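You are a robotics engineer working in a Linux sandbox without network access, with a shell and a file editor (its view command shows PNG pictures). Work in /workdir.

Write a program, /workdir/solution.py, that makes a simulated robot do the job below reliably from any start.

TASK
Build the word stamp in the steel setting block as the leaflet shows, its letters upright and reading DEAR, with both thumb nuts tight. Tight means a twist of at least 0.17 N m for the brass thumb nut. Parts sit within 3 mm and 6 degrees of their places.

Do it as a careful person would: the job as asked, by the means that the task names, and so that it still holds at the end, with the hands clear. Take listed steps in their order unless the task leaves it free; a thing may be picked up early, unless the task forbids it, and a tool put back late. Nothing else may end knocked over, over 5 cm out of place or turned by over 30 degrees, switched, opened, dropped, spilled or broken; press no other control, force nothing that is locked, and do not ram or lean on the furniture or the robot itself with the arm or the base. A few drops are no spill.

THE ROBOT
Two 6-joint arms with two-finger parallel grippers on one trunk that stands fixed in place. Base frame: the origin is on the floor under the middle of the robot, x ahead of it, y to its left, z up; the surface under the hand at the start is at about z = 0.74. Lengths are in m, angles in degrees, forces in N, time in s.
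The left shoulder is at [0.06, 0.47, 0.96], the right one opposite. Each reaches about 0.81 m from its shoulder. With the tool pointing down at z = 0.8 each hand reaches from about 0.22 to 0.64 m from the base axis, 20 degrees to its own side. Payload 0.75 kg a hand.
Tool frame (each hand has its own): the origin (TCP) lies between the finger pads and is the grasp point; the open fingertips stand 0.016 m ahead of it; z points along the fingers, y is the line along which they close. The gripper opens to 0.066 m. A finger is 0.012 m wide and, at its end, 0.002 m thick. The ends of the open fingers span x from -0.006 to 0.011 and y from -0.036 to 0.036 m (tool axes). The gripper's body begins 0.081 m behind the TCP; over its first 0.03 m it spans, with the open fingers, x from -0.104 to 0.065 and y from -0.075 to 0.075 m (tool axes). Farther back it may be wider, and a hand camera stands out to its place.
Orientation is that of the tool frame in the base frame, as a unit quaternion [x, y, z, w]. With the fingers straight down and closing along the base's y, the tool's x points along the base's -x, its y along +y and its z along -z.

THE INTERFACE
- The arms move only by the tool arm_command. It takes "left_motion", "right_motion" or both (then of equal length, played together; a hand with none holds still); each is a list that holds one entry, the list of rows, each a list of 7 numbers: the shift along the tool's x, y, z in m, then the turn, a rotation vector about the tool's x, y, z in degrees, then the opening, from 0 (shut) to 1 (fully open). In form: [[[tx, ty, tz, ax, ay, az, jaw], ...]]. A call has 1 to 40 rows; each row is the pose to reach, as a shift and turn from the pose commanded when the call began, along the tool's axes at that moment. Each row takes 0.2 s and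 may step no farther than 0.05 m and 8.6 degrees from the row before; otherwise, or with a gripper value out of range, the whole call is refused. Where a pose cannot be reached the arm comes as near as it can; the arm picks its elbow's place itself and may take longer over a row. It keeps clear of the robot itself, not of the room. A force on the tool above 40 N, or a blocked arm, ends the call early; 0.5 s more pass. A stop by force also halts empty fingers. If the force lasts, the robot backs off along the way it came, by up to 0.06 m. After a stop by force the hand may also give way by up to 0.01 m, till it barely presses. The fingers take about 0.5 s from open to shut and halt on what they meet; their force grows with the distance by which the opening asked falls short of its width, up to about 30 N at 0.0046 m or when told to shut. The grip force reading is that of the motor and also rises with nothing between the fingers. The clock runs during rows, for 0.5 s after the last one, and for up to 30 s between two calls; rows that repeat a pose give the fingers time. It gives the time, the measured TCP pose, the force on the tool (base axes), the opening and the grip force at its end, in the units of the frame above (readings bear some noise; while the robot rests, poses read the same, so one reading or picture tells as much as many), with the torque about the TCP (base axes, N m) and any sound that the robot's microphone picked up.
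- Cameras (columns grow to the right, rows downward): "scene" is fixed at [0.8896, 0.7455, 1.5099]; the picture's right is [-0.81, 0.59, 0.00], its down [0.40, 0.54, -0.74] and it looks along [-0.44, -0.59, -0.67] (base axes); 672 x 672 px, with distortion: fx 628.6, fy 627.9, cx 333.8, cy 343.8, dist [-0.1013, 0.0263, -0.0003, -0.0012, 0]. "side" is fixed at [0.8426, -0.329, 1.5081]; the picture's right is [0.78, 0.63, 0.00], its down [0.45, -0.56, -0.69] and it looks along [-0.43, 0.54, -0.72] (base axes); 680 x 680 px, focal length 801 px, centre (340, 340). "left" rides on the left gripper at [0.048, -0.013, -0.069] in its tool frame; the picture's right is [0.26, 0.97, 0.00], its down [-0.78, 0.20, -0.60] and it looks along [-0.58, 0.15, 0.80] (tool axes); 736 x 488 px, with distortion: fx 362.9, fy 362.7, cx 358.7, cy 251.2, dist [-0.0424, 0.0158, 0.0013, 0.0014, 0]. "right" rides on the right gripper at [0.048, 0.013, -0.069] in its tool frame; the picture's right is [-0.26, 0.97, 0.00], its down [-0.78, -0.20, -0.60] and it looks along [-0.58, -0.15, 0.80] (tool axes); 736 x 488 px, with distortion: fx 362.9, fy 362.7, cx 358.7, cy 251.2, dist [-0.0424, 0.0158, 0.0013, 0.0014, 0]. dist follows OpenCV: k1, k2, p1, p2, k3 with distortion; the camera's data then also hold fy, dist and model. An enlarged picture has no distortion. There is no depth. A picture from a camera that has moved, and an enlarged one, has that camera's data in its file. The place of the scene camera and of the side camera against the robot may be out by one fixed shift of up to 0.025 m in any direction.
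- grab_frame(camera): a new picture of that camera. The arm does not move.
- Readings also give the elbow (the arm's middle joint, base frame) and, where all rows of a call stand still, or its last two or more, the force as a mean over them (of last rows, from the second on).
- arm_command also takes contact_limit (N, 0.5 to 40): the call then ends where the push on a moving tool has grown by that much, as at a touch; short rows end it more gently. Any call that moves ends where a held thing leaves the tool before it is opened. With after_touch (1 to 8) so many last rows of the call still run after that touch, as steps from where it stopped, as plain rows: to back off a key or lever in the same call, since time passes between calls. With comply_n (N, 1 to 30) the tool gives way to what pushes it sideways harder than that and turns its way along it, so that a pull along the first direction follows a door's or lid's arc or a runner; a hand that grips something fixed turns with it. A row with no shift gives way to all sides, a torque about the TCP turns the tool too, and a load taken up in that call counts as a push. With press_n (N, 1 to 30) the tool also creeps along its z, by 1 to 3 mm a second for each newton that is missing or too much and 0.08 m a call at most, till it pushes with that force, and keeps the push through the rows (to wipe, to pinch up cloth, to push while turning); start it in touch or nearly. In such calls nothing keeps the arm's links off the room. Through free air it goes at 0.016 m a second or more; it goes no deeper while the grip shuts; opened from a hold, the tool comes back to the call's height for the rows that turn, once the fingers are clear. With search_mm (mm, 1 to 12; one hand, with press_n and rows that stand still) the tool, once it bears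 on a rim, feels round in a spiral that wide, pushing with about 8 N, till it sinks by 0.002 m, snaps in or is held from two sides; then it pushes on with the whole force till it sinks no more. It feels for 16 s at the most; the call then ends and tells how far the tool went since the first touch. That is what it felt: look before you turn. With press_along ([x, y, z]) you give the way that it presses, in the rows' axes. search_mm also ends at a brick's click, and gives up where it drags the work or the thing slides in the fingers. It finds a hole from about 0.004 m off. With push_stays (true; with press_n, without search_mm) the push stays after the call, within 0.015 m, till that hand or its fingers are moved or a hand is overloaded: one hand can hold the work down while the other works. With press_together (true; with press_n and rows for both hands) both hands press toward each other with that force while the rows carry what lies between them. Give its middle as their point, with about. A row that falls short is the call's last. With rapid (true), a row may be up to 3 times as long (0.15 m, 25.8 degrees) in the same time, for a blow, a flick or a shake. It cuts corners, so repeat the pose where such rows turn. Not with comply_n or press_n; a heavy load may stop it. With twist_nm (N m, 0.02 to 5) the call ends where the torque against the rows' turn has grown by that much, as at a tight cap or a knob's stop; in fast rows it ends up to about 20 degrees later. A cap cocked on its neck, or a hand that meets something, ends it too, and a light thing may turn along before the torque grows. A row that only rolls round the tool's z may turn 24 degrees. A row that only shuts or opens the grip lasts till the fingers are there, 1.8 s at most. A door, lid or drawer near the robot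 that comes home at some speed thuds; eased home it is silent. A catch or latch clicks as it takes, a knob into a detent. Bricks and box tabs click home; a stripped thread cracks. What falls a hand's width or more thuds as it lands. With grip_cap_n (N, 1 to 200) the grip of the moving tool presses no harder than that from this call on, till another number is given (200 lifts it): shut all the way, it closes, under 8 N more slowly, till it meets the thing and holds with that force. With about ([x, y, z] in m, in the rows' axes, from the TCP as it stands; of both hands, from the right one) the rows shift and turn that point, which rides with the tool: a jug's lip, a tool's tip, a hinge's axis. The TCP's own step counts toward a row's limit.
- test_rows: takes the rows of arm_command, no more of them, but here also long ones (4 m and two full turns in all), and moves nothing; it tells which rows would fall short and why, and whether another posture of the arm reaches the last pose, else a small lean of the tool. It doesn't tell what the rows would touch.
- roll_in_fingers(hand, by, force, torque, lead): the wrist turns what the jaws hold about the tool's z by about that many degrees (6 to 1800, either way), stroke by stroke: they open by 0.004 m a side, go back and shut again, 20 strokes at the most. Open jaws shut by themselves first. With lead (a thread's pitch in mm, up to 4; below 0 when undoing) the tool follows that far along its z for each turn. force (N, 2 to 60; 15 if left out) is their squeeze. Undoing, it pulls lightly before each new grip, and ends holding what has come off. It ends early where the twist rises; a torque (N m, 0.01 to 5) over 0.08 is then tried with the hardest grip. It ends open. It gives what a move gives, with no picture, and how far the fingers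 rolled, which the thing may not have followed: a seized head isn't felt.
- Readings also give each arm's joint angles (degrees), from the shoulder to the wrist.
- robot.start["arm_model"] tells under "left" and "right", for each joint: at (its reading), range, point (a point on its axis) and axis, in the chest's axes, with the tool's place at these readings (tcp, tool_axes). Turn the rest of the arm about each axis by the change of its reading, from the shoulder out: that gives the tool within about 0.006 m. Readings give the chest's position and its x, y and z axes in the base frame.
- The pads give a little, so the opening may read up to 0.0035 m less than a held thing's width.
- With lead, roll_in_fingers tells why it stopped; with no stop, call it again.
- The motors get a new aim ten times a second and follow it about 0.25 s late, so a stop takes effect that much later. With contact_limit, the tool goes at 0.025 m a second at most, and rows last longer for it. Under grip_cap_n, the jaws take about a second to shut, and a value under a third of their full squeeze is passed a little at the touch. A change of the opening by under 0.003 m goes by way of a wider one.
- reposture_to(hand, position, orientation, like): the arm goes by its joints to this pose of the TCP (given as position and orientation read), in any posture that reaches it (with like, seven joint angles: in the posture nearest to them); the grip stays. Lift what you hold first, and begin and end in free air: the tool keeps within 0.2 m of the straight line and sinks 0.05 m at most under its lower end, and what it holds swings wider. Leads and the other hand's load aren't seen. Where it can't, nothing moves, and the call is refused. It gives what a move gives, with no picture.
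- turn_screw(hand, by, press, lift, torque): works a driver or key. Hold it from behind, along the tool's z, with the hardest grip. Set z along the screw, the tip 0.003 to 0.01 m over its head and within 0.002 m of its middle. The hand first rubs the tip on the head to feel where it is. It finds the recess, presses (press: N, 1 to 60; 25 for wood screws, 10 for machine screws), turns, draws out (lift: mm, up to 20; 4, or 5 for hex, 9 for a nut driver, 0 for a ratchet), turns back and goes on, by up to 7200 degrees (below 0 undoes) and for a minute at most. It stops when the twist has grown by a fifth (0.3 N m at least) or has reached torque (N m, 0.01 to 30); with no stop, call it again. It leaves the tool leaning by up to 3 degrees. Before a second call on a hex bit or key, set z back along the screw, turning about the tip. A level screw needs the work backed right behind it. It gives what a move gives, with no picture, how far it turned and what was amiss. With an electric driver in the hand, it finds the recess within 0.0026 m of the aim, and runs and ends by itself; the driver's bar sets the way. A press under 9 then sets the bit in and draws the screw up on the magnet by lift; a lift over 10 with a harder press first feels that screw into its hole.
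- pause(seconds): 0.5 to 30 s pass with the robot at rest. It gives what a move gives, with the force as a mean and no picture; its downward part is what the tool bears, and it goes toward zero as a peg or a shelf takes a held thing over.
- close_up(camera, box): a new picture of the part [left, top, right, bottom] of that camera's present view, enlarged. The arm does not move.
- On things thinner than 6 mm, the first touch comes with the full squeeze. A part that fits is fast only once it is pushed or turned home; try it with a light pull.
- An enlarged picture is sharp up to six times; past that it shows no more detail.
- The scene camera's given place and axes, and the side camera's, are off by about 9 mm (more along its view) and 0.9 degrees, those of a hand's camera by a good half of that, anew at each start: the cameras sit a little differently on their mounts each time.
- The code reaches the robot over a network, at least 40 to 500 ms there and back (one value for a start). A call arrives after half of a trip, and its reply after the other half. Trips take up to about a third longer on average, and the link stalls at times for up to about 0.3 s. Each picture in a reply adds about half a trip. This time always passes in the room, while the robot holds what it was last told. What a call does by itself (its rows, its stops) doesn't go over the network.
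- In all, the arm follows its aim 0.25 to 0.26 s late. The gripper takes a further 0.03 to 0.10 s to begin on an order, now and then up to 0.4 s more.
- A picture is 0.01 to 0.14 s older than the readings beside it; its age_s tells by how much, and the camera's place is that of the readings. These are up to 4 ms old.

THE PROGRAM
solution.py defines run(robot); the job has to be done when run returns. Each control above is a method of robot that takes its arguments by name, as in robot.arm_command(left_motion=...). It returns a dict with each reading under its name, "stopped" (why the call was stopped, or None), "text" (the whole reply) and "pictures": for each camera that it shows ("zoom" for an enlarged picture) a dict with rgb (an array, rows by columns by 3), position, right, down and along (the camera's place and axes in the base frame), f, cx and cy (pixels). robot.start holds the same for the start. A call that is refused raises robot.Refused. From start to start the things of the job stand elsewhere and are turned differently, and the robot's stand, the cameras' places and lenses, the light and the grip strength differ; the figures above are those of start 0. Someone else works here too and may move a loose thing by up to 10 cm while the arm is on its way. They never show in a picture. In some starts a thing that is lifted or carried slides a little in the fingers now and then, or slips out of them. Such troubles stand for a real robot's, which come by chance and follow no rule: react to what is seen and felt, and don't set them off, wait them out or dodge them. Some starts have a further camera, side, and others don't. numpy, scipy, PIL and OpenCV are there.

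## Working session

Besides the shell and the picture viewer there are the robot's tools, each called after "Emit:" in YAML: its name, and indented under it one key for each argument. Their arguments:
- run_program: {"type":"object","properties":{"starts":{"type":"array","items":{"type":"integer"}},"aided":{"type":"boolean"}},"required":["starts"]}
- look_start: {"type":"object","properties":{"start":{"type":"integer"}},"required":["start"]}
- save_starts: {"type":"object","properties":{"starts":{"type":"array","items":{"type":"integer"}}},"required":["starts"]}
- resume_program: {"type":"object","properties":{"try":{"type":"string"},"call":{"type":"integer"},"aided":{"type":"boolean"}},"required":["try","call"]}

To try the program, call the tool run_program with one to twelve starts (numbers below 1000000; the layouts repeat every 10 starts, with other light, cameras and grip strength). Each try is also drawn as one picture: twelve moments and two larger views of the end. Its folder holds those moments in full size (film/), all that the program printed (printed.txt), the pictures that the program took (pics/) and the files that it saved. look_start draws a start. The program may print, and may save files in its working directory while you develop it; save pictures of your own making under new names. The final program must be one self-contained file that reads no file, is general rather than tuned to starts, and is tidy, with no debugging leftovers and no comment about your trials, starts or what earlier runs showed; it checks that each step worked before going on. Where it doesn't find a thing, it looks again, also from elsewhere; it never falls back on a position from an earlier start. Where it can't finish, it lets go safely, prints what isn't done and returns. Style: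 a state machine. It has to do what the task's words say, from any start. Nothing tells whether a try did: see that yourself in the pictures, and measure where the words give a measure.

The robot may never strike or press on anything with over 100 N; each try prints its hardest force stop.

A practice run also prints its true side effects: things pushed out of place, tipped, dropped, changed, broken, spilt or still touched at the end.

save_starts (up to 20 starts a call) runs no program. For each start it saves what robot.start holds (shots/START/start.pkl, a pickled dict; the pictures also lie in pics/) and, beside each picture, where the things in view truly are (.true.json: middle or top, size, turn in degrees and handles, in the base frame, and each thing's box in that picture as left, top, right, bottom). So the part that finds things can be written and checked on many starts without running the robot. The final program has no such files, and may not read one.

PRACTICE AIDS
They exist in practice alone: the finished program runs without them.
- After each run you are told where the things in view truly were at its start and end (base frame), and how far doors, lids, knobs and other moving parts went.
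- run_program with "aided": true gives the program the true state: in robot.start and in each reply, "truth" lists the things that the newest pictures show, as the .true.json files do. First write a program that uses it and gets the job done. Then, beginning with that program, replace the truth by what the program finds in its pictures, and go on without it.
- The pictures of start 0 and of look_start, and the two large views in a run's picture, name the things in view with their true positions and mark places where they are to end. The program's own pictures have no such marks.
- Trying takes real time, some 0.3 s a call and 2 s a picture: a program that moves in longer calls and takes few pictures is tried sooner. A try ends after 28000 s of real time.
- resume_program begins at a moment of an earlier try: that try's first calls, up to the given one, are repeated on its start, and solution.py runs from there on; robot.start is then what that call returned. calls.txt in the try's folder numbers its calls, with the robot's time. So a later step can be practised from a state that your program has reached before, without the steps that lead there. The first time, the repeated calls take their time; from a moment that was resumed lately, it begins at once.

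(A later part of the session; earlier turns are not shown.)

```bash
cd /workdir; cat src/d_parts.py src/h_plan.py | head -c 29500
```

```text
# ---------------------------------------------------------------- the parts (mm)

WORD = 'DEAR'
PITCH, STUD_X = 21.5, 54.0
POCKET_FLOOR, FRAME_TOP, STUD_TIP = 10.0, 13.9, 50.0
LETTER_NECK, LETTER_TOP, PLATE_TOP, NUT_TOP = 17.0, 31.0, 9.7, 14.0
LETTER_SEAT = FRAME_TOP - LETTER_NECK
PLATE_SEAT = LETTER_SEAT + LETTER_TOP
NUT_SEAT = PLATE_SEAT + PLATE_TOP
NUT_WIDTH, THREAD_PITCH, THREAD_LENGTH = 25.0, 1.0, 6.0
FINGERTIP = 16.0
LEANS = (0, -10, 10, -20, 20, -30, 30, -40, 40)
FOOT_BAR = [(-6.7, -10.1), (6.7, -10.1), (6.7, -8.55), (-6.7, -8.55)]
GLYPHS = {
    'D': [[(-5.3, 7.8), (-5.3, -5.2), (0.8, -5.2), (2.6, -4.8), (4.2, -3.9), (5.9, -1.7), (6.4, 0.6), (6.2, 3.4),
           (5.0, 5.7), (3.8, 6.8), (1.9, 7.5), (-0.6, 7.8)],
          [(-2.6, 5.8), (-0.1, 5.8), (2.3, 5.0), (3.4, 3.7), (3.8, 1.3), (3.4, -1.0), (1.5, -2.9), (-0.7, -3.2),
           (-2.6, -3.2)]],
    'E': [[(-4.9, 7.8), (-4.9, -5.2), (5.9, -5.2), (5.9, -3.2), (-2.2, -3.2), (-2.2, 0.4), (4.9, 0.4), (4.9, 2.4),
           (-2.2, 2.4), (-2.2, 5.8), (5.5, 5.8), (5.5, 7.8)]],
    'A': [[(-1.5, 7.7), (-6.3, -5.3), (-3.6, -5.3), (-2.4, -2.0), (2.6, -2.0), (3.8, -5.3), (6.5, -5.3), (1.7, 7.7)],
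          [(0.1, 5.7), (2.0, 0.0), (-1.8, 0.0)]],
    'R': [[(-5.7, 7.7), (-5.7, -5.3), (-3.0, -5.3), (-3.0, -0.4), (0.3, -0.4), (3.4, -5.3), (6.3, -5.3), (2.9, 0.1),
           (4.9, 1.3), (5.7, 2.7), (5.7, 4.6), (5.0, 6.2), (4.0, 7.0), (2.0, 7.7)],
          [(-3.0, 5.6), (1.9, 5.5), (2.9, 4.5), (2.9, 2.9), (1.7, 1.8), (-3.0, 1.8)]],
}


class Look:
    """How to find one sort of part in one posture, and what room it takes.

    face: the height of its top face; spots: points on the part, by default on that face; paint(colours, which):
    whether the colours at those spots that show suit it; period: the turn after which it looks the same;
    grain (mm) and yaw_step: how finely to scan; faintest: the least answer of a scan that is followed up;
    hue(colours): which colours may be its own, for a part that is sought by them; shiny: whether glare may whiten it.
    """

    def __init__(self, shape, face, spots, paint, period, grain, yaw_step, faintest, hue=None, shiny=False):
        self.yaws, self.surest, self.apart = np.arange(0, period, yaw_step), 0.5, 0.012
        self.shape, self.face, self.paint, self.hue, self.shiny = shape, face, paint, hue, shiny
        self.spots = np.array([(*spot, face)[:3] for spot in spots]) * MM
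        self.period, self.grain, self.yaw_step, self.faintest = period, grain, yaw_step, faintest
        self.scan = scan_colours if hue else scan_edges
        self.corners = np.vstack([solid.points for solid in shape.solids])
        self.size = np.ptp(self.corners[:, :2], axis=0).max()
        self.bulk, self.berth = shape.solids, 0.0


def grey(colours, _):
    return np.median(np.ptp(colours, axis=1) / (colours.max(axis=1) + 25)) < 0.3


def reddish(colours):
    r, g, b = np.moveaxis(colours, -1, 0) + 5
    return (r > 1.3 * g) & (g - b < 0.15 * (r - b))


def red(colours, _):
    return reddish(colours).mean() > 0.6


def yellowish(colours):
    r, g, b = np.moveaxis(colours, -1, 0) + 5
    return (g - b > 0.55 * (r - b)) & (g < 1.12 * r) & (b < 0.92 * g)


def brass(colours, _):
    _, g, b = colours.T + 5
    inked = np.mean(g < 0.6 * np.percentile(g, 75)) > 0.1 and np.median(b / g) > 0.7
    return not inked and yellowish(colours).mean() > 0.6


def wall(axis, length, top, bevel, *faces):
    """A wall along axis between two faces (place, inward), whose inward faces are bevelled at the top."""
    section = [(at - inward * back, z) for at, inward in faces for back, z in ((0, 0), (0, top - 1.3), (bevel, top))]
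    return hull([(end, across, z) if axis == 'x' else (across, end, z)
                 for across, z in section for end in (-length / 2, length / 2)])


def block_look():
    lines = (rectangle(160, 62, 16) + rectangle(160, 62, 2.7) + uprights(160, 62, 2.7, 16) + rectangle(133.8, 41.4, 16)
             + rectangle(130.8, 38.8, POCKET_FLOOR) + rectangle(86, 22.8, POCKET_FLOOR))
    solids = [box(-80, 80, -31, 31, 0, POCKET_FLOOR)]
    for end in (-1, 1):
        solids += [wall('x', 160, 16, 1.3, (31 * end, 0), (19.4 * end, -end)),
                   wall('y', 62, 16, 1.5, (80 * end, 0), (65.4 * end, -end))]
    spots = itertools.product(range(-70, 71, 14), (-26, 26))
    return Look(Shape(lines, solids=solids), 16, spots, grey, 180, 2.5, 3, 0.13)


def frame_look():
    lines = rectangle(130, 38, FRAME_TOP) + rectangle(130, 38, 0) + uprights(130, 38, 0, FRAME_TOP)
    for slot in range(4):
        lines += rectangle(16.9, 18.7, FRAME_TOP - 1.3, (slot - 1.5) * PITCH)
    studs = (-STUD_X, STUD_X)
    solids = [wall('y', 38, FRAME_TOP, 0.9, (x - 2.3, -1), (x + 2.3, 1)) for x in (-PITCH, 0, PITCH)]
    for end in (-1, 1):
        solids += [wall('x', 130, FRAME_TOP, 0.9, (19 * end, 0), (9.35 * end, -end)),
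                   wall('y', 38, FRAME_TOP, 0.9, (65 * end, 0), (40.7 * end, -end)),
                   drum(STUD_X * end, (0, 3), (45, 3), (STUD_TIP, 1.2))]
    shape = Shape(lines, rods=[(x, 3, 16, 44) for x in studs], solids=solids)
    return Look(shape, FRAME_TOP, itertools.product(range(-60, 61, 12), (-15, 15)), grey, 180, 2.0, 3, 0.13)


def letter_look(letter):
    lines = (rectangle(19.6, 24, LETTER_TOP) + rectangle(20, 24, LETTER_NECK) + uprights(20, 24, LETTER_NECK, 30)
             + rectangle(16, 17.8, 2.3) + uprights(16, 17.8, 2.3, LETTER_NECK))
    strokes = GLYPHS[letter] + [FOOT_BAR]
    for stroke in strokes:
        lines += outline(stroke, LETTER_TOP)
    spots = list(itertools.product(np.arange(-8, 8.1, 1), np.arange(-10.3, 10, 1)))
    inked = np.array([sum(cv2.pointPolygonTest(np.float32(s), p, False) > 0 for s in strokes) % 2 for p in spots])

    def printed(colours, which):
        light = colours.mean(axis=1)
        return light.std() > 8 and inked[which].std() > 0 and np.corrcoef(light, inked[which])[0, 1] < -0.72

    solids = [box(-10, 10, -12, 12, LETTER_NECK, LETTER_TOP), box(-8, 8, -8.9, 8.9, 0, LETTER_NECK)]
    return Look(Shape(lines, solids=solids), LETTER_TOP, spots, printed, 360, 1.0, 12, 0.15)


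def handle_look():
    lines = rectangle(130, 28, PLATE_TOP) + rectangle(130, 28, 0) + uprights(130, 28, 0, PLATE_TOP)
    knob = drum(0, *[(43.8 + 13.2 * np.sin(a), 13.2 * np.cos(a)) for a in np.radians([-70, -35, 0, 35, 70])])
    shape = Shape(lines, rings=[(x, PLATE_TOP, 3.3) for x in (-STUD_X, STUD_X)], balls=[(43.8, 13.2)],
                  solids=[box(-65, 65, -14, 14, 0, PLATE_TOP), drum(0, (0, 10), (35, 8)), knob])
    return Look(shape, PLATE_TOP, itertools.product(range(-60, 61, 12), (-10, 10)), red, 180, 2.0, 3, 0.13)


def toppled_handle_look(upright):
    spots = [(x, -23.6, 28) for x in range(-60, 61, 12)] + [(x, y, 24) for x in (-5, 0, 5) for y in (10, 18)]
    return Look(Toppled(upright.shape, 91.3, 28.5, 13.5), 28, spots, red, 360, 8, 20, 0.04, reddish)


def nut_look():
    shape = Shape(rings=[(0, NUT_TOP, 11.95), (0, NUT_TOP, 3.35), (0, 4, 12.4)], rods=[(0, 12.5, 5, 13)],
                  solids=[drum(0, (4, 12.3), (NUT_TOP, 12.0))])
    spots = [(r * np.cos(a), r * np.sin(a)) for r in (6, 9.5) for a in np.radians(np.arange(0, 360, 30))]
    return Look(shape, NUT_TOP, spots, brass, 1, 1.0, 1, 0.2, shiny=True)


def toppled_nut_looks():
    """The nut on its rim and upside down, where the boss under its wheel shows."""
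    shape = Shape(rings=[(0, NUT_TOP - 0.3, 12.3), (0, NUT_TOP, 3.35), (0, 4.3, 12.3), (0, 0, 5.9), (0, 0, 3.35)],
                  rods=[(0, 12.5, 5, 13), (0, 6, 0.5, 3.5)],
                  solids=[drum(0, (4, 12.5), (NUT_TOP, 12.5)), drum(0, (0, 6), (4, 6))])
    rim = [(12.5 * np.sin(a), y, 12.5 + 12.5 * np.cos(a)) for a in np.radians(range(-45, 46, 10)) for y in (-3, 0, 3)]
    spots = [(r * np.cos(a), r * np.sin(a), z) for r, z in ((5.9, 11.3), (7.2, 10), (10, 10))
             for a in np.radians(np.arange(0, 360, 30))]

    def bossed(colours, which):
        """Unless it is seen from right above, the boss shows a dark flank."""
        flank, wheel = np.split(colours, [which[:12].sum()])
        return len(flank) > 2 and len(wheel) > 5 and brass(wheel, which) and (
            which[12:].all() or np.median(flank[:, 1]) < 0.85 * np.median(wheel[:, 1]))

    return (Look(Toppled(shape, 90, 9, 12.5), 25, rim, brass, 360, 2.5, 45, 0.15, yellowish),
            Look(Toppled(shape, 180, 9, 5), 10, spots, bossed, 1, 2.5, 1, 0.15, yellowish, shiny=True))


def leaflet_look():
    ends = (-200, 200)
    lines = rectangle(400, 194, 4) + [((x, -97, 4), (x, 54.6, 265)) for x in ends]
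    board = hull([(x, y + back, z) for x in ends for y, z in ((-97, 4), (54.6, 265)) for back in (0, 2)])
    props = hull([(x, y, z) for x in (-135, 135) for y, z in ((-94, 4), (85, 4), (25, 205))])
    spots = itertools.product((-190, -175, -160, 160, 175, 190), range(-80, 90, 20))
    look = Look(Shape(lines, solids=[board, props, box(-200, 200, -97, 97, 0, 4)]), 4, spots, grey, 360, 4, 3, 0.05)
    look.yaws, look.surest, look.apart, look.berth = np.arange(-120, -59, 3), 0.75, 0.03, 4 * MM
    look.bulk = [hull([(x, y, z) for x in ends for y, z in ((-99, 0), (97, 0), (97, 4), (55, 266))])]
    return look


def fingers_shape(opening):
    """The two fingers in the tool frame at this opening (m)."""
    lines, solids = [], []
    for sign in (-1, 1):
        def at(x, y, z):
            return x, sign * (opening / MM / 2 - 0.15 + y), z

        front, outer, back = at(9, 0, 16), at(9, 1.7, 16), at(-0.9, 0, 16)
        lines += [(front, outer), (front, back), (outer, at(17.5, 18.1, -24)), (back, at(-14.5, 3.7, -24))]
        waist = [at(x, y, -34) for x in (19.6, -18) for y in (4.6, 22.3)]
        root = [at(x, y, z) for x in (29, -27) for y in (6, 27) for z in (-47, -62)]
        solids += [hull([front, outer, back, at(-0.9, 1.7, 16)] + waist), hull(waist + root)]
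    return Shape(lines, solids=solids)


class Hold:
    """A way to grip a part: the fingertips reach deep mm past the point at, with this turn and lean.

    That point lies aside mm along the tool's x, where the pads are. Only a final hold will do for
    putting the part into its seat. A part that is set down is let go in the pose tipped on its spot.
    """

    def __init__(self, at, deep, yaw, lean, width, cost=0.0, final=True, aside=1.2):
        self.tool = (shift(*np.multiply(at, MM)) @ turn('z', yaw) @ turn('y', 180 + lean)
                     @ shift(-aside * MM, 0, (deep - FINGERTIP) * MM))
        self.width, self.cost, self.final, self.tipped = width * MM, cost, final, np.eye(4)


def righting_holds(look, at, deep, width, ways, spins=(0,)):
    """Holds across x that tip a toppled part till it settles into its next better posture.

    Each way is the lean to take it with, the angle to tip it by, and a cost.
    """
    holds = []
    for (lean, angle, cost), sign, spin in itertools.product(ways, (1, -1), spins):
        hold = Hold(at, deep, spin + 90 * sign, lean * sign, width, cost, final=False, aside=4.0)
        tipped = turn('x', angle) @ turn('z', -spin) @ shift(*np.multiply(at, -MM))
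        hold.tipped = shift(z=-apply(tipped, look.corners)[:, 2].min()) @ tipped
        holds.append(hold)
    return holds


def fetching_holds(at, deep, width, yaws):
    """Holds that only bring a toppled part from where it can't be righted to where it can."""
    return [Hold(at, deep, yaw, lean, width, 10.0, final=False, aside=4.0) for yaw in yaws for lean in LEANS]


class Part:
    """A thing of the job.

    mouth: how far (mm) over its seat it first meets what it goes into; play: how loosely it sits there;
    toppled: its look and holds in the postures that it may fall into, the better ones first.
    """

    def __init__(self, name, look, holds=(), mouth=0.0, play=None, toppled=()):
        self.name, self.mouth, self.play = name, mouth * MM, play
        self.postures = [(look, holds), *toppled]
        self.assume(0)

    def assume(self, posture):
        self.posture = posture
        self.look, self.holds = self.postures[posture]

    def __repr__(self):
        return self.name


def make_handle():
    look = handle_look()
    holds = [Hold((x, 0, 6), 3.5, yaw, lean, 28) for x, yaw in ((-18, 0), (18, 180)) for lean in LEANS]
    side, knob = toppled_handle_look(look), ((0, 15.3, 13.2), 5.5, 26.4)
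    ways = [(lean, angle, (90 - angle) / 8) for lean in (10, 20, 30, 40) for angle in (70, 80, 88)]
    on_side = righting_holds(side, *knob, ways) + fetching_holds(*knob, (90, 270))
    for x in (-26, 26):
        on_side += fetching_holds((x, -23.6, 20), 8.0, PLATE_TOP, (0, 180))
    return Part('handle', look, holds, STUD_TIP - PLATE_SEAT, spread((0.2, 0.2, 0.15), (0.15, 0.1, 0.2)),
                [(side, on_side)])


def make_nuts():
    look, (rim, inverted), yaws = nut_look(), toppled_nut_looks(), range(0, 360, 30)
    # The first lean brings the wrist's middle over the stud, so that screwing moves the wrist's joints alone.
    holds = [Hold((0, 0, 10), 5.3, yaw, lean, NUT_WIDTH, final=abs(lean) < 2, aside=4.0)
             for yaw in yaws for lean in (-1.07, -12, 12, -22, 22, -32, 32, -40, 40)]
    wheel = (0, 0, 12.5), 5.0, NUT_WIDTH
    ways = [(lean, angle, (65 - angle) / 25) for lean in (0, 10, 20, 30, 40) for angle in (40, 50, 65)]
    on_rim = (righting_holds(rim, *wheel, ways) + fetching_holds(*wheel, (90, 270))
              + fetching_holds((0, -2, 13), 5.0, NUT_TOP, (0, 180)))
    wheel = (0, 0, 7.5), 2.5, NUT_WIDTH
    ways = [(38, 80, 0.0), (42, 80, 0.0), (42, 86, 0.0)]
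    upside_down = righting_holds(inverted, *wheel, ways, yaws) + fetching_holds(*wheel, yaws)
    return [Part(name + ' nut', look, holds, STUD_TIP - NUT_SEAT, spread((0.15, 0.15, 0.4), 0.5),
                 [(rim, on_rim), (inverted, upside_down)]) for name in ('first', 'second')]


def make_parts():
    """The block, the frame, the handle, the letters in their order, the two nuts and the leaflet."""
    frame = Part('frame', frame_look(),
                 [Hold((x, 0, 10), 2.5, yaw, lean, 38, abs(x) / 25)
                  for x in (0, -20, 20) for yaw in (0, 180) for lean in LEANS],
                 16 - POCKET_FLOOR, spread((0.25, 0.25, 0.1), (0.1, 0.05, 0.2)))
    letter_holds = [Hold((0, 0, 24), 4.5, yaw, lean, 20 if yaw % 180 else 24, final=not yaw % 180, aside=3.2)
                    for yaw in (0, 90, 180, 270) for lean in LEANS + (-35, 35, -45, 45)]
    letters = [Part('letter ' + letter, letter_look(letter), letter_holds, FRAME_TOP - LETTER_SEAT,
                    spread((0.3, 0.3, 0.15), (0.5, 0.5, 1.5))) for letter in WORD]
    return [Part('setting block', block_look()), frame, make_handle(), *letters, *make_nuts(),
            Part('leaflet', leaflet_look())]


# ---------------------------------------------------------------- planning

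REACH, STUD_REACH, EASY_REACH, STEADY_REACH = 0.6, 0.594, 0.585, 0.57
CLUTTER_Z = TABLE_Z + 0.04
FAR_X, FAR_Z = 0.585, 0.935
TRUNK_X, TRUNK_Z = 0.185, 0.85
PICK_GAP, LEAVE_GAP, STROKE_GAP = 6 * MM, 3 * MM, 4 * MM
RELAY_COST = 1.5
LONGEST_DRAW = 0.04
FINGERS = np.vstack([solid.skin(spacing * MM) for solid, spacing in zip(fingers_shape(MM).solids, (5, 9, 5, 9))])
BULK = np.vstack([solid.skin(16 * MM) for solid in (
    box(-34, 28, -75, 75, -111, -81), box(-27, 29, -55, 55, -81, -62), box(-115, -34, -28, 28, -150, -90),
    box(28, 72, -40, 40, -111, -58), drum(0, (-240, 40), (-111, 40)))])


def at_trunk(points):
    return np.any((points[:, 0] < TRUNK_X) & (points[:, 2] < TRUNK_Z))


class Move:
    """One piece of handling: a part, the hand and its hold, and the place on a support where it is to go."""

    def __init__(self, part, side, hold, support, place):
        self.part, self.side, self.hold, self.support, self.place = part, side, hold, support, place


class Room:
    """Tells where a hand may be, among the known things other than the ones left out."""

    def __init__(self, belief, parts, but=()):
        self.belief, self.bodies = belief, []
        for part in parts:
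            if part not in but and belief.knows(part):
                back = inv(belief.place(part))
                self.bodies += [(solid, back, part.look.berth) for solid in part.look.bulk]

    def gap(self, points):
        """How far the points keep from the things; more than 0.03 m counts as far."""
        least, middle = 1.0, points.mean(axis=0)
        radius = np.linalg.norm(points - middle, axis=1).max() + 0.03
        for solid, back, berth in self.bodies:
            if solid.distance(apply(back, middle)) < radius:
                local = apply(back, points)
                near = np.all((local > solid.low - 0.03) & (local < solid.high + 0.03), axis=1)
                if near.any():
                    least = min(least, solid.distance(local[near]).min() - berth)
        return least

    def stretch(self, side, tool):
        """How far the wrist is from the shoulder at this tool pose."""
        return np.linalg.norm(apply(tool, (0, 0, -HAND)) - apply(self.belief.stand(side), shoulder_of(SIDES[side])))

    def arm_cost(self, side, tool):
        """How awkward this tool pose is for the arm and the body of the hand; inf where it can't be."""
        far, bulk = self.stretch(side, tool), apply(tool, BULK)
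        lowest = bulk[:, 2].min()
        if far > REACH or lowest < TABLE_Z + 0.015 or at_trunk(bulk):
            return np.inf
        q = self.belief.readings_for(side, tool)
        if np.any(q < LIMITS[:, 0] + 6) or np.any(q > LIMITS[:, 1] - 6) or q[4] < 15:
            return np.inf
        _, elbow, wrist, _ = links(SIDES[side], q)
        gap = min(self.gap(bulk), self.gap(np.linspace(elbow[:3, 3], wrist[:3, 3], 12) - 0.04 * UP))
        if gap < 4 * MM:
            return np.inf
        beyond = max(0.0, bulk[bulk[:, 2] < FAR_Z, 0].max(initial=0) - FAR_X)
        return (100 * max(0.0, far - EASY_REACH) + 80 * max(0.0, 0.016 - gap) + (150 * beyond) ** 2
                + 100 * max(0.0, TABLE_Z + 0.03 - lowest) + angle_between(tool[:3, 2], -UP) ** 2 / 800)

    def finger_gap(self, tool, opening):
        points = FINGERS.copy()
        points[:, 1] += np.sign(points[:, 1]) * opening / 2
        return self.gap(apply(tool, points))

    def cost(self, side, at, hold, gap):
        """How awkward it is to have a hold on a part at this pose, with the fingers gap away from it."""
        tool = at @ hold.tool
        cost = self.arm_cost(side, tool)
        if cost == np.inf:
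            return cost
        free = self.finger_gap(shift(z=2.5 * MM) @ tool, min(hold.width + 2 * gap, FULL_OPENING))
        return np.inf if free < 0 else cost + 200 * max(0.0, 3 * MM - free)

    def passes(self, side, path, opening, load):
        """Whether the hand and its load (points in the tool frame) get along a path of joint readings."""
        for q in path:
            tool = self.belief.tool(side, q)
            bulk = apply(tool, BULK)
            if abs(q[5]) > LIMITS[5, 1] or self.gap(bulk) < 4 * MM or self.finger_gap(tool, opening) < 8 * MM:
                return False
            if np.any((bulk[:, 0] > FAR_X + 0.015) & (bulk[:, 2] < FAR_Z)) or at_trunk(bulk):
                return False
            if len(load) and self.gap(apply(tool, load)) < 12 * MM:
                return False
        return True

    def sector(self, side, nut, hold):
        """The last joint's angles at which a clockwise stroke through this hold on a nut may begin and end."""
        middle, ends = self.belief.readings_for(side, nut @ hold.tool)[5], []
        for way in (SIDES[side], -SIDES[side]):
            angles = np.arange(middle, 163 * way, 10 * way)
            tools = rolled(self.belief, side, nut, hold, angles[1:])
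            free = itertools.takewhile(lambda tool: self.arm_cost(side, tool) < 4, tools)
            ends.append(middle + 10 * way * len(list(free)))
        return ends


def rolled(belief, side, nut, hold, angles):
    """The tool poses of a hold on a nut that is turned till the last joint reads these angles."""
    middle = belief.readings_for(side, nut @ hold.tool)[5]
    return [nut @ turn('z', SIDES[side] * (angle - middle)) @ hold.tool for angle in angles]


def cheapest(options):
    """Of options (cost, ...) the possible ones, the cheapest first."""
    return sorted((option for option in options if option[0] < np.inf), key=lambda option: option[0])


def cheapest_at(room, options, at, gap):
    """The cheapest of options (cost, side, hold) once the part stands at this pose."""
    best = np.inf, None, None
    for cost, side, hold in options[:40]:
        if cost < best[0]:
            cost += room.cost(side, at @ hold.tipped, hold, gap)
            best = min(best, (cost, side, hold), key=lambda option: option[0])
    return best


def holds_on(room, part):
    """The ways (cost, side, hold) to take a part where it stands, the cheapest first."""
    place = room.belief.place(part)
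    return cheapest((hold.cost + room.cost(side, place, hold, PICK_GAP), side, hold)
                    for side, hold in itertools.product(SIDES, part.holds))


def plan_move(room, part, picks, support, seats, spots, misses):
    """The next move that brings a part to one of its seats on support, or to a spot from where it can go on.

    Each miss of the seat with the present hold speaks for setting the part down and taking it anew.
    """
    under = room.belief.place(support)
    ends = {(side, hold): min(((room.cost(side, under @ seat, hold, LEAVE_GAP), seat) for seat in seats),
                              key=lambda option: option[0])
            for side, hold in itertools.product(SIDES, part.holds) if hold.final}
    best, move = np.inf, None
    for cost, side, hold in picks:
        cost += 0.6 * misses + (ends[side, hold][0] if hold.final else np.inf)
        if cost < best:
            best, move = cost, Move(part, side, hold, support, ends[side, hold][1])
    lasts = cheapest((hold.cost + cost, side, hold) for (side, hold), (cost, _) in ends.items())
    if not picks or not lasts:
        return None
    for spot in spots:
        if RELAY_COST + picks[0][0] + lasts[0][0] > best - 0.05:
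            break
        cost, side, hold = cheapest_at(room, picks, spot, LEAVE_GAP)
        if RELAY_COST + cost + lasts[0][0] < best:
            cost += RELAY_COST + cheapest_at(room, lasts, spot, PICK_GAP)[0]
            if cost < best:
                best, move = cost, Move(part, side, hold, TABLE, inv(room.belief.place(TABLE)) @ spot)
    return move


def plan_setting_down(room, part, picks, spots):
    """The cheapest move that brings a part to one of the first spots that will do."""
    options = ((*cheapest_at(room, picks, spot, LEAVE_GAP), spot) for spot in spots)
    options = cheapest(itertools.islice((option for option in options if option[0] < np.inf), 24))
    return next((Move(part, side, hold, TABLE, inv(room.belief.place(TABLE)) @ spot @ hold.tipped)
                 for _, side, hold, spot in options), None)


def plan_screwing(room, nut, frame, seat):
    """The hand and hold that give the longest strokes on a nut that is on its stud."""
    place, options = room.belief.place(frame) @ seat, []
    for side, hold in itertools.product(SIDES, nut.holds):
        cost = room.cost(side, place, hold, PICK_GAP) if hold.final else np.inf
        if cost < 4:
            options.append((cost + 300 / (np.ptp(room.sector(side, place, hold)) + 10), side, hold))
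    return next((Move(nut, side, hold, frame, seat) for _, side, hold in cheapest(options)), None)


def stud_stretch(room, block):
    """With the block at this pose, how far the nearer arm has to stretch for the farther stud."""
    top = (POCKET_FLOOR + NUT_SEAT + FINGERTIP + NUT_TOP / 2) * MM
    tools = [hanging(apply(block, (end * STUD_X * MM, 0, top)), 0) for end in (-1, 1)]
    return max(min(room.stretch(side, tool) for side in SIDES) for tool in tools)


def draws_of(eyes, room, block, side):
    """The draws (cost, way) of the block over the table that an arm can make. It is stiff only toward its shoulder."""
    place = room.belief.place(block)
    heading = unit((shoulder_of(SIDES[side]) - place[:3, 3]) * (1, 1, 0))
    rim = apply(place, [np.add(a, share * np.subtract(b, a)) * MM
                        for a, b in rectangle(160, 62, 8) for share in np.linspace(0, 1, 20)])
    cost = 0.03
    for length in np.arange(0.012, 0.11, 0.004):
        ahead = rim + heading * (length + 4 * MM)
        if room.gap(ahead) < 3 * MM:
            return
        cost += 0.01 * np.mean(~eyes.at_cells(eyes.bare, ahead))
        yield cost + 0.5 * length, length * heading


def plan_draw(eyes, room, block, sides, drawn):
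    """The hand and the way of the next draw that brings the block's studs to where the arms are steady.

    drawn is the way that the block has been drawn so far. The way is nought where no draw is worth it.
    """
    options = []
    for draws in itertools.product(*([(0.0, np.zeros(3)), *draws_of(eyes, room, block, side)] for side in sides)):
        costs, ways = zip(*draws)
        far = stud_stretch(room, shift(*sum(ways)) @ room.belief.place(block))
        cost = (sum(costs) + 5 * max(0.0, far - STEADY_REACH) + 30 * max(0.0, far - STUD_REACH)
                + 10 * max(0.0, np.linalg.norm(drawn + sum(ways)) - LONGEST_DRAW))
        longer = np.linalg.norm(ways, axis=1).argmax()
        options.append((cost, sides[longer], ways[longer]))
    return cheapest(options)[0][1:]


def free_spots(eyes, room, part):
    """Poses on the bare table, in reach of both hands where possible, at which the part has room to stand."""
    space = cv2.distanceTransform(np.pad(eyes.bare, 1).astype(np.uint8), cv2.DIST_L2, 5)[1:-1, 1:-1] * CELL
    corners = [look.corners for look, _ in part.postures[:part.posture + 1]]
    length, width = np.ptp(corners[0][:, :2], axis=0)
    spine = np.linspace(-1, 1, 7)[:, None] * (max(length - width, 0) / 2, 0, 0)
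    xs, ys = np.meshgrid(np.arange(0.28, 0.5, 0.02), np.arange(-0.12, 0.3, 0.02))
    places = sorted(zip(xs.ravel(), ys.ravel()), key=lambda at: np.hypot(at[0] - 0.33, at[1]))
    table, taken = room.belief.place(TABLE)[2, 3], []
    for x, y in places:
        if len(taken) >= 12 or any(np.hypot(x - a, y - b) < 0.03 for a, b in taken):
            continue
        for yaw in range(0, 360 if part.posture else max(part.look.period, 90), 30):
            spot = shift(x, y, table) @ turn('z', yaw)
            if (eyes.at_cells(space, apply(spot, spine)).min() > width / 2 + 0.012
                    and room.gap(apply(spot, np.vstack([*corners, spine]))) > 0.015):
                taken += [(x, y)] * ((x, y) not in taken)
                yield spot
```

```bash
cd /workdir; cat src/e_belief.py src/f_eyes.py src/g_arm.py
```

```text
# ---------------------------------------------------------------- what is known

TABLE_Z = 0.74
TABLE = 'table'
JOINT_DOUBT = np.array([0.7, 0.6, 0.6, 3.0, 3.0, 4.5])
STAND_DOUBT = spread((5, 5, 3), (0.35, 0.35, 0))
MOUNT_DOUBT, WANDER = spread(5, 0.45), spread(0.5, 0.12)
ON_TABLE, PERCHED = spread((40, 40, 0.1), (0.1, 0.1, 20)), spread((40, 40, 6), (12, 12, 20))


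class Belief:
    """A Kalman filter over the arms' stands and joint offsets, the hand cameras' mounts and the parts' poses.

    Each arm also has a small pose error, its wander, that fades as the arm moves on. A part rests on
    the table, on another part or in a hand (named by its side), and its pose is kept relative to that.
    """

    def __init__(self, parts):
        keys = list(itertools.product(SIDES, ('stand', 'joints', 'mount', 'wander'))) + [TABLE] + list(parts)
        self.slot = {key: slice(6 * i, 6 * i + 6) for i, key in enumerate(keys)}
        self.x = np.zeros(6 * len(keys))
        self.cov = np.zeros((len(self.x), len(self.x)))
        self.support, self.base, self.joints = {}, {}, {}
        self.reset(TABLE, spread((0, 0, 2), 0))
        for side in SIDES:
            self.reset((side, 'stand'), STAND_DOUBT)
            self.reset((side, 'joints'), np.diag(np.radians(JOINT_DOUBT) ** 2))
            self.reset((side, 'wander'), WANDER)

    def copy(self):
        twin = copy.copy(self)
        for name in ('x', 'cov', 'support', 'base', 'joints'):
            setattr(twin, name, getattr(self, name).copy())
        return twin

    def reset(self, key, cov):
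        slot = self.slot[key]
        self.x[slot] = self.cov[slot] = self.cov[:, slot] = 0
        self.cov[slot, slot] = cov

    def loosen(self, key, cov):
        self.cov[self.slot[key], self.slot[key]] += cov

    def seat(self, part, support, place, cov):
        """From now on the part rests on support, at place in its frame."""
        self.support[part], self.base[part] = support, place
        self.reset(part, cov)

    def forget(self, part):
        self.support.pop(part, None)

    def knows(self, part):
        return part == TABLE or part in SIDES or (part in self.support and self.knows(self.support[part]))

    def stack(self, part):
        """The part and all that it rests on, from the table up."""
        return self.stack(self.support[part]) + [part] if part in self.support else []

    def nudge(self, part, place, cov):
        """The part has been moved to this pose in the base frame, give or take cov."""
        self.base[part] = inv(self.place(self.support[part])) @ place @ inv(pose_of(self.x[self.slot[part]]))
        self.loosen(part, cov)

    def arm_at(self, side, q):
        """Takes note of an arm's joint readings."""
        if side in self.joints:
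            way = step_of(inv(tool_at(SIDES[side], self.joints[side])) @ tool_at(SIDES[side], q))
            kept = np.exp(-(np.linalg.norm(way[:3]) + 0.1 * np.linalg.norm(way[3:])) / 0.15)
            slot = self.slot[side, 'wander']
            self.x[slot] *= kept
            self.cov[slot] *= kept
            self.cov[:, slot] *= kept
            self.cov[slot, slot] += WANDER * (1 - kept ** 2)
        self.joints[side] = q

    def stand(self, side):
        shoulder = shift(*shoulder_of(SIDES[side]))
        return shoulder @ pose_of(self.x[self.slot[side, 'stand']]) @ inv(shoulder)

    def tool(self, side, q):
        """Where the tool truly is at joint readings q."""
        tool = self.stand(side) @ tool_at(SIDES[side], q + np.degrees(self.x[self.slot[side, 'joints']]))
        wander = self.x[self.slot[side, 'wander']]
        return pose(rotation(wander[3:]) @ tool[:3, :3], tool[:3, 3] + wander[:3])

    def readings_for(self, side, tool):
        """The joint readings at which the tool truly has this pose."""
        wander = self.x[self.slot[side, 'wander']]
        plain = inv(self.stand(side)) @ pose(rotation(-wander[3:]) @ tool[:3, :3], tool[:3, 3] - wander[:3])
        return joints_for(SIDES[side], plain) - np.degrees(self.x[self.slot[side, 'joints']])

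    def locate(self, key):
        """The pose in the base frame of a hand, a camera, the table or a part, and its rates by the state."""
        if key in SIDES:
            place = self.tool(key, self.joints[key])
            rates, carry = np.zeros((6, len(self.x))), adjoint(shift(*place[:3, 3]))
            true_q = self.joints[key] + np.degrees(self.x[self.slot[key, 'joints']])
            rates[:, self.slot[key, 'stand']] = adjoint(shift(*shoulder_of(SIDES[key])))
            rates[:, self.slot[key, 'joints']] = carry @ jacobian(SIDES[key], true_q)
            rates[:, self.slot[key, 'wander']] = carry
            return place, rates
        if key == TABLE:
            under, rates = shift(z=TABLE_Z), np.zeros((6, len(self.x)))
        else:
            under, rates = self.locate(self.support[key])
            under = under @ self.base[key]
        step = self.x[self.slot[key]]
        rates[:, self.slot[key]] = adjoint(under @ shift(*step[:3]))
        return under @ pose_of(step), rates

    def place(self, key):
        return self.locate(key)[0]

    def between(self, a, b):
        """The pose of b in the frame of a, and the rates of its small moves in its own frame."""
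        (first, first_rates), (second, second_rates) = self.locate(a), self.locate(b)
        return inv(first) @ second, adjoint(inv(second)) @ (second_rates - first_rates)

    def expect(self, a, b):
        place, rates = self.between(a, b)
        return place, rates @ self.cov @ rates.T

    def learn(self, camera, key, sight, size):
        """Takes in a sight of a thing of this size; tells how surprising it was (chi squared)."""
        eye = inv(sight.place)[:3, 3]
        floor = spread(0.1, np.degrees(0.2 * MM / size))
        floor[:3, :3] += np.outer(eye, eye) * (0.12 * MM / size) ** 2
        soften = np.linalg.inv(np.eye(6) + sight.info @ floor)
        info, pull = soften @ sight.info, soften @ sight.pull
        prior = self.x.copy()
        for _ in range(4):
            place, rates = self.between(camera, key)
            off = step_of(inv(sight.place) @ place) + rates @ (prior - self.x)
            cov = rates @ self.cov @ rates.T
            share = np.linalg.inv(np.eye(6) + info @ cov)
            ask = share @ (pull - info @ off)
            self.x = prior + self.cov @ rates.T @ ask
        gain = self.cov @ rates.T
        self.cov = self.cov - gain @ share @ info @ gain.T
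        self.cov = (self.cov + self.cov.T) / 2
        return ask @ (cov + np.linalg.inv(info + np.eye(6))) @ ask


# ---------------------------------------------------------------- looking

ZONE = (0.22, 0.6), (-0.3, 0.42)
CELL = 2 * MM


def around(at, radius):
    return (at[0] - radius, at[0] + radius), (at[1] - radius, at[1] + radius)


class Eyes:
    """Reads the hand cameras' pictures into the belief."""

    def __init__(self, parts):
        self.parts = parts
        self.belief = Belief(parts)
        self.picture = self.side = self.camera = self.fingers = None
        xs, ys = np.meshgrid(*(np.arange(low, high, CELL) for low, high in ZONE))
        self.cells = np.dstack([xs, ys, np.full(xs.shape, TABLE_Z)])
        self.bare = np.zeros(self.cells.shape[:2], bool)
        self.decoys = []

    def show(self, side, picture, q, opening):
        """Makes this picture, taken at joint readings q, the one that is looked at."""
        self.picture, self.side, self.camera = picture, side, (side, 'mount')
        self.fingers = fingers_shape(opening)
        self.belief.arm_at(side, q)
        if self.camera not in self.belief.support:
            self.belief.seat(self.camera, side, inv(tool_at(SIDES[side], q)) @ picture.given, MOUNT_DOUBT)

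    def screens(self, belief, but=()):
        """What may hide edges in the picture: the fingers and the known parts."""
        back = inv(belief.place(self.camera))
        bodies = [(self.fingers.solids, back @ belief.place(self.side), 0.8 * MM)]
        return bodies + [(part.look.shape.solids, back @ belief.place(part), 0.5 * MM)
                         for part in self.parts if part not in but and belief.knows(part)]

    def riders(self, part):
        """The part and all that rests on it."""
        return [part] + [other for other in self.parts if part in self.belief.stack(other)[:-1]]

    def gauge_fingers(self):
        """Finds the empty fingers in the picture, which tells how the camera sits on the hand."""
        place, cov = self.belief.expect(self.camera, self.side)
        cov = cov + spread(0.3, 0.1)
        sight = Sight(self.picture, self.fingers, place, cov, hunt(self.picture, self.fingers, place, cov, []), [])
        if sight.score < 0.5:
            return False
        self.belief.learn(self.camera, self.side, sight, 0.05)
        return True

    def sight(self, belief, part, slack, pinned=False, least=0.3):
        """The part as seen near where the belief has it, give or take slack; None if it isn't there."""
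        place, cov = belief.expect(self.camera, part)
        cov = cov + slack + spread(0.2, 0.2)
        cloud = cov
        if pinned:
            ray = unit(inv(place)[:3, 3])
            pin = np.diag([0, 0, 0, 0, 0, np.radians(part.look.yaw_step) ** -2])
            pin[:3, :3] = (np.eye(3) - np.outer(ray, ray)) / (1.2 * part.look.grain * MM) ** 2
            cloud = np.linalg.inv(np.linalg.inv(cov) + pin)
        shape, others = part.look.shape, self.screens(belief, [part])
        sight = Sight(self.picture, shape, place, cov, hunt(self.picture, shape, place, cloud, others), others)
        if not pinned:
            unmoved = Sight(self.picture, shape, place, cov, place, others)
            if unmoved.score + unmoved.weakest / 2 + 0.1 > sight.score + sight.weakest / 2:
                sight = unmoved
        if sight.score < part.look.surest or self.share(belief, part, sight.place) < least:
            return None
        if belief.support[part] in SIDES:
            return sight
        # A long part that has moved lengthwise still shows its long edges in their places, but no others.
        moved = np.abs(step_of(inv(place) @ sight.place))
        still = not pinned and moved[:2].max() < 1.5 * MM and np.degrees(moved[5]) < 1.5
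        if sight.weakest < (0.45 if still else 0.62) * sight.score:
            return None
        plain = not pinned and (sight.score > 0.8 or not (slack.any() or belief.support[part] == TABLE))
        return sight if plain or self.painted(part.look, sight.place, others, not pinned) else None

    def share(self, belief, part, place):
        """How much of a part shows at this pose in the picture, leaving aside what it carries."""
        edges = Edges(self.picture, part.look.shape, place, self.screens(belief, self.riders(part)), 1)
        return edges.count / max(edges.possible, 1)

    def painted(self, look, place, others, expected=False):
        """Whether the colours at this pose suit a part; where it is expected, glare will do as well."""
        spots = apply(place, look.spots)
        pixels = self.picture.pixels(spots)
        which = self.picture.inside(pixels) & unhidden(spots, others + [(look.shape.solids, place, -0.3 * MM)])
        if which.mean() <= 0.15:
            return False
        colours = self.picture.sample(pixels[which][None])[0]
        return look.paint(colours, which) or (expected and look.shiny and np.mean(colours.min(axis=1) > 200) > 0.3)

    def agrees(self, part, sight):
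        """Takes in a sight if it suits the belief; tells whether it did."""
        draft = self.belief.copy()
        suits = draft.learn(self.camera, part, sight, part.look.size) < 20
        if suits:
            self.belief = draft
        return suits

    def confirm(self, part, least=0.3):
        """Whether the part shows where it is believed to be, which sharpens the belief."""
        sight = self.sight(self.belief, part, spread(0, 0), least=least)
        return bool(sight) and self.agrees(part, sight)

    def track(self, part, slack, least=0.3):
        """Updates a part that may have moved by about slack; tells whether it was seen."""
        sight = self.sight(self.belief, part, slack, least=least)
        if not sight or self.agrees(part, sight):
            return bool(sight)
        if sight.weakest < 0.6 and self.belief.support[part] == TABLE:
            return False
        self.belief.loosen(part, slack)
        self.belief.learn(self.camera, part, sight, part.look.size)
        return True

    def in_view(self, part):
        """Whether most of the part would show in the picture, were it where it is believed to be."""
        return self.share(self.belief, part, self.belief.between(self.camera, part)[0]) > 0.6

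    def doubt(self, part, side, tool):
        """How roughly (m) one picture from this tool pose would place a part that stands level."""
        back = inv(tool @ self.belief.between(side, (side, 'mount'))[0])
        bodies = [(self.fingers.solids, back @ tool, 2 * MM)]
        for other in self.parts:
            if other is not part and self.belief.knows(other):
                held = self.belief.support[other] == side
                place = tool @ self.belief.between(side, other)[0] if held else self.belief.place(other)
                bodies.append((other.look.shape.solids, back @ place, 2 * MM))
        place = back @ self.belief.place(part)
        edges = Edges(self.picture, part.look.shape, place, bodies, 1)
        if edges.count < 8:
            return np.inf
        rates = edges.rates(place)[0][:, [0, 1, 5]] / (1, 1, 0.06)
        hidden = max(0.0, 0.25 - edges.count / edges.possible)
        return np.sqrt(np.trace(np.linalg.inv(rates.T @ rates + np.eye(3)))) + 0.01 * hidden

    def fits(self, part, bounds, tries, height, prior):
        """The places where a part may be in its present posture, each as (rank, posture, belief, sight)."""
        camera, table = self.belief.place(self.camera), self.belief.place(TABLE)
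        others, level = self.screens(self.belief, self.riders(part)), inv(camera) @ table @ shift(z=height)
        for guess in part.look.scan(self.picture, part.look, level, bounds, others, tries):
            draft = self.belief.copy()
            draft.seat(part, TABLE, inv(table) @ camera @ self.same_way(part, guess), prior)
            sight = not self.taken(draft, part) and self.sight(draft, part, spread(0, 0), pinned=True)
            if sight and sight.score > 0.62 and sight.weakest > 0.75 * (len(self.riders(part)) > 1):
                yield sight.weakest * sight.extent ** 0.3, part.posture, draft, sight

    def find(self, part, bounds, tries=3, height=0.0, prior=ON_TABLE, any_posture=False):
        """Seeks a part at this height over the table, within bounds (x and y ranges); tells whether it was seen."""
        found = [(0.0, part.posture, None, None)]
        for posture in range(len(part.postures)) if any_posture else [part.posture]:
            part.assume(posture)
            found += self.fits(part, bounds, tries, height, prior)
        _, posture, draft, sight = max(found, key=lambda each: each[0])
        part.assume(posture)
        if sight and not (self.belief.support.get(part) == TABLE and self.agrees(part, sight)):
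            draft.learn(self.camera, part, sight, part.look.size)
            self.belief = draft
        return bool(sight)

    def find_at(self, part, support, place, prior):
        """Seeks a part near this place on a support; tells whether it was seen."""
        draft = self.belief.copy()
        draft.seat(part, support, place, prior)
        sight = self.sight(draft, part, spread(0, 0), least=0.5)
        if sight and sight.score > 0.7 and self.painted(part.look, sight.place, self.screens(draft, [part])):
            draft.learn(self.camera, part, sight, part.look.size)
            self.belief = draft
        return self.belief is draft

    def taken(self, draft, part):
        """Whether another part, or a thing that was mistaken for one, stands where the draft has this one."""
        core = apply(draft.place(part), (0, 0, 7 * MM))
        return any(np.linalg.norm(core[:2] - at) < 0.02 for at in self.decoys) or any(
            solid.distance(apply(inv(draft.place(other)), core)) < 4 * MM
            for other in self.parts if other not in self.riders(part) and draft.knows(other)
            for solid in other.look.bulk)

    def same_way(self, part, place):
        """Of the poses in the picture at which a part looks as at place, the one nearest to its believed turn."""
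        if not self.belief.knows(part):
            return place
        turned = yaw_of(inv(place) @ self.belief.between(self.camera, part)[0])
        return place @ turn('z', turned - wrap(turned, part.look.period))

    def map_table(self):
        """Notes which of the table's cells in view are bare: of even colour, or taken only by the job's parts."""
        points = apply(inv(self.belief.place(self.camera)), self.cells)
        pixels, ranges = self.picture.pixels(points), np.linalg.norm(points, axis=2)
        seen = self.picture.inside(pixels, 6) & (points[..., 2] > 0.5 * ranges)
        fingers, *parts = [(solids, place, 5 * MM) for solids, place, _ in self.screens(self.belief, self.parts[-1:])]
        seen[seen] = unhidden(points[seen], [fingers])
        if seen.any():
            blur = 0.6 * CELL * self.picture.f[0] / np.median(ranges[seen])
            flat = self.picture.sample(pixels, cv2.GaussianBlur(self.picture.rgb, (0, 0), blur))
            light, dark = cv2.dilate(flat, None), cv2.erode(flat, None)
            even = (light - dark).max(axis=2) < 0.18 * (25 + light.max(axis=2))
            self.bare[seen] = even[seen] | ~unhidden(points[seen], parts)

    def at_cells(self, grid, points):
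        """The values of a grid over the table's cells under these points."""
        columns, rows = np.rint((points[:, :2] - self.cells[0, 0, :2]) / CELL).astype(int).T
        return grid[rows.clip(0, len(grid) - 1), columns.clip(0, grid.shape[1] - 1)]


# ---------------------------------------------------------------- moving

PLAY = np.array([0.12, 0.72, 0.33, 0.09, 0.1, 0.22])
FULL_OPENING = 0.066


class Trouble(Exception):
    """A step didn't work as it should."""


def held_up(sign, q):
    """The aim at which the joints, were they free of friction, would sag to q."""
    reach = np.linalg.norm((links(sign, q)[2][:3, 3] - shoulder_of(sign))[:2])
    return q - (0, 1.8 * reach, 0.45, 0, 0, 0)


def line(sign, start, end, step=0.02):
    """Joint angles along the straight way from start to end, with the wrist kept within its range."""
    a, b = tool_at(sign, start)[:3, 3], tool_at(sign, end)[:3, 3]
    count = int(max(np.linalg.norm(b - a) / step, np.abs(end - start).max() / (step * 400))) + 1
    shares = np.arange(1, count) / count
    return [joints_for(sign, pose(tool_at(sign, start + s * (end - start))[:3, :3], a + s * (b - a)))
            for s in shares] + [end]


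class Arm:
    """One arm, led joint by joint so that its sag and the play of its friction are made up for."""

    def __init__(self, robot, side):
        self.robot, self.side, self.sign = robot, side, SIDES[side]
        self.jaw = FULL_OPENING
        self.read(robot.start)
        self.lost_aim()

    def read(self, reply):
        side = self.side
        self.reply = reply
        self.tool = pose(Rotation.from_quat(reply[side + '_orientation']).as_matrix(), reply[side + '_position'])
        self.q = joints_for(self.sign, self.tool)
        self.opening = reply[side + '_gripper_width']
        self.push = reply.get(side + '_mean force', reply[side + '_ft_force'])[2]
        self.torque = -np.dot(reply[side + '_wrist_torque'], self.tool[:3, 2])

    def call(self, control, **arguments):
        try:
            self.read(getattr(self.robot, control)(**arguments))
        except self.robot.Refused as refusal:
            raise Trouble(f'{control} was refused: {refusal}')
        return self.reply

    def rows(self, steps, **options):
        """Plays rows given as poses from the present aim; tells why they were stopped, if they were."""
        jaw = float(np.clip(self.jaw / FULL_OPENING, 0, 1))
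        rows = [[*step[:3].tolist(), *np.degrees(step[3:]).tolist(), jaw] for step in steps]
        stopped = self.call('arm_command', **{self.side + '_motion': [rows]}, **options)['stopped']
        if stopped:
            self.lost_aim()
        return stopped

    def anchor(self, q):
        """Goes to joint angles q through free air, after which the aim is known exactly."""
        aim = held_up(self.sign, q)
        tool = tool_at(self.sign, aim)
        self.call('reposture_to', hand=self.side, position=tool[:3, 3].tolist(),
                  orientation=Rotation.from_matrix(tool[:3, :3]).as_quat().tolist(),
                  like=np.insert(q, 2, 0.0).tolist())
        self.aim, self.bias, self.way = aim, np.zeros(6), np.sign(q - self.q)

    def lost_aim(self):
        """After the robot has moved its aim by itself, the arm has sagged as far under it as friction lets it."""
        self.way = np.array([0.0, 1.0, 1.0, 0.0, 0.0, 0.0])
        self.aim, self.bias = held_up(self.sign, self.q) + self.way * PLAY, np.zeros(6)

    def visit(self, aims, **options):
        """Plays one row for each of these nearby aims; tells why it was stopped, if it was."""
        back = inv(tool_at(self.sign, self.aim))
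        before, stopped = self.q, self.rows([step_of(back @ tool_at(self.sign, aim)) for aim in aims], **options)
        if not stopped:
            self.aim = aims[-1]
            self.way = np.where(np.abs(self.q - before) > 0.15, np.sign(self.q - before), self.way)
        return stopped

    def trim(self, change):
        """Turns the wrist's three joints a little. They stick in small moves, so they are shaken loose first."""
        wanted, aim = self.q[3:] + change, self.aim.copy()
        moved = np.abs(change) > (0.07, 0.07, 0.25)
        aim[3:] = np.where(moved, wanted, self.q[3:]) + self.bias[3:]
        shaken = aim - np.r_[0, 0, 0, 1.0 * moved]
        stopped = self.visit([shaken, shaken, aim, aim])
        self.bias[3:] += 0.5 * moved * np.clip(wanted - self.q[3:], -0.5, 0.5)
        return stopped

    def sink(self, drop, straight):
        """Lowers the aim by the shoulder alone, or straight down with the wrist's help."""
        rates, change = jacobian(self.sign, self.q), np.zeros(6)
        joints, axes = ([1, 3, 4], [0, 1, 2]) if straight else ([1], [2])
        change[joints] = np.degrees(np.linalg.solve(rates[axes][:, joints], -drop * UP[axes]))
        return self.visit([self.aim + change * share for share in (0.5, 1, 1, 1)])

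    def seek(self, down):
        """Presses along down (tool axes) and feels round for the hole that the held part is to sink into."""
        self.rows([np.zeros(6)] * 5, press_n=6, search_mm=3, press_along=down.tolist())
        self.lost_aim()

    def haul(self, path):
        """Leads the arm slowly along a path against a load, whose drag must not count toward the bias."""
        bias = self.bias.copy()
        stopped = self.follow(path, pace=0.12)
        self.bias = bias
        return stopped

    def relax(self):
        """Takes the aim back to where the arm is, so that it no longer pulls or presses."""
        return self.visit(list(np.linspace(self.aim, held_up(self.sign, self.q) + self.bias, 4)[1:]))

    def roll(self, path, free, **options):
        """Plays a path that mainly turns the last joint; a free hand shows how far its aim is out.

        That shakes all joints but the shoulder loose, so elbow and wrist make up for where it sticks.
        """
        rates, fix = jacobian(self.sign, self.q)[:3], np.zeros(6)
        fix[2:5] = np.linalg.solve(rates[:, 2:5], rates[:, 1] * np.clip(path[0][1] - self.q[1], -PLAY[1], PLAY[1]))
        stopped = self.visit([held_up(self.sign, q) + self.bias + fix for q in path[:1] + path + path[-1:]], **options)
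        if free and not stopped:
            miss = path[-1] + fix - self.q
            miss[1] -= np.clip(miss[1], -PLAY[1], PLAY[1])
            self.bias[:5] += 0.5 * np.clip(miss[:5], -1, 1)
        return stopped

    def follow(self, *legs, pace=1.0):
        """Leads the arm along paths of joint readings, halting between them; tells why it was stopped, if it was."""
        aims, turning_point = [self.aim], self.q.copy()
        led = np.zeros(6, bool)
        for leg in legs:
            marks = aims[-1:]
            for q in leg:
                moved = np.abs(q - turning_point) > 0.03
                self.way = np.where(moved, np.sign(q - turning_point), self.way)
                turning_point = np.where(moved, q, turning_point)
                led |= moved
                aim = held_up(self.sign, q) + self.bias + self.way * PLAY
                marks += line(self.sign, marks[-1], np.where(led, aim, self.aim), 0.04)
            aims += self.paced(marks, pace) + marks[-1:]
        aims += aims[-1:]
        while len(aims) > 1:
            back = inv(tool_at(self.sign, aims[0]))
            steps = [step_of(back @ tool_at(self.sign, aim)) for aim in aims[1:41]]
            count = next((i for i, step in enumerate(steps) if np.linalg.norm(step[3:]) > 2.8), len(steps))
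            stopped = self.rows(steps[:count])
            if stopped:
                return stopped
            aims = aims[count:]
            self.aim = aims[0]
        short = step_of(inv(self.tool) @ tool_at(self.sign, legs[-1][-1]))
        if np.linalg.norm(short[:3]) > 0.03 or np.degrees(np.linalg.norm(short[3:])) > 10:
            self.lost_aim()
            return 'it fell short'
        self.bias += 0.4 * led * np.clip(legs[-1][-1] - self.q, -1, 1)
        return None

    def paced(self, aims, pace):
        """The aims as rows of an even pace that starts and ends gently."""
        tools = [tool_at(self.sign, aim) for aim in aims]
        steps = [step_of(inv(a) @ b) for a, b in zip(tools, tools[1:])]
        costs = [max(np.linalg.norm(s[:3]) / 0.035, np.degrees(np.linalg.norm(s[3:])) / 7.5) + 1e-6 for s in steps]
        marks = np.r_[0, np.cumsum(costs)] / pace
        times = np.linspace(0, 1, int(1.3 * marks[-1] + 1.5 * np.sqrt(marks[-1])) + 2)[1:]
        along = marks[-1] * (0.5 * times + 0.5 * times ** 2 * (3 - 2 * times))
        return list(np.array([np.interp(along, marks, joint) for joint in np.array(aims).T]).T)

    def grip(self, opening):
        self.jaw = min(opening, FULL_OPENING)
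        self.rows([np.zeros(6)] * 3)

    def picture(self):
        return Picture(self.robot.grab_frame(camera=self.side)['pictures'][self.side])
```

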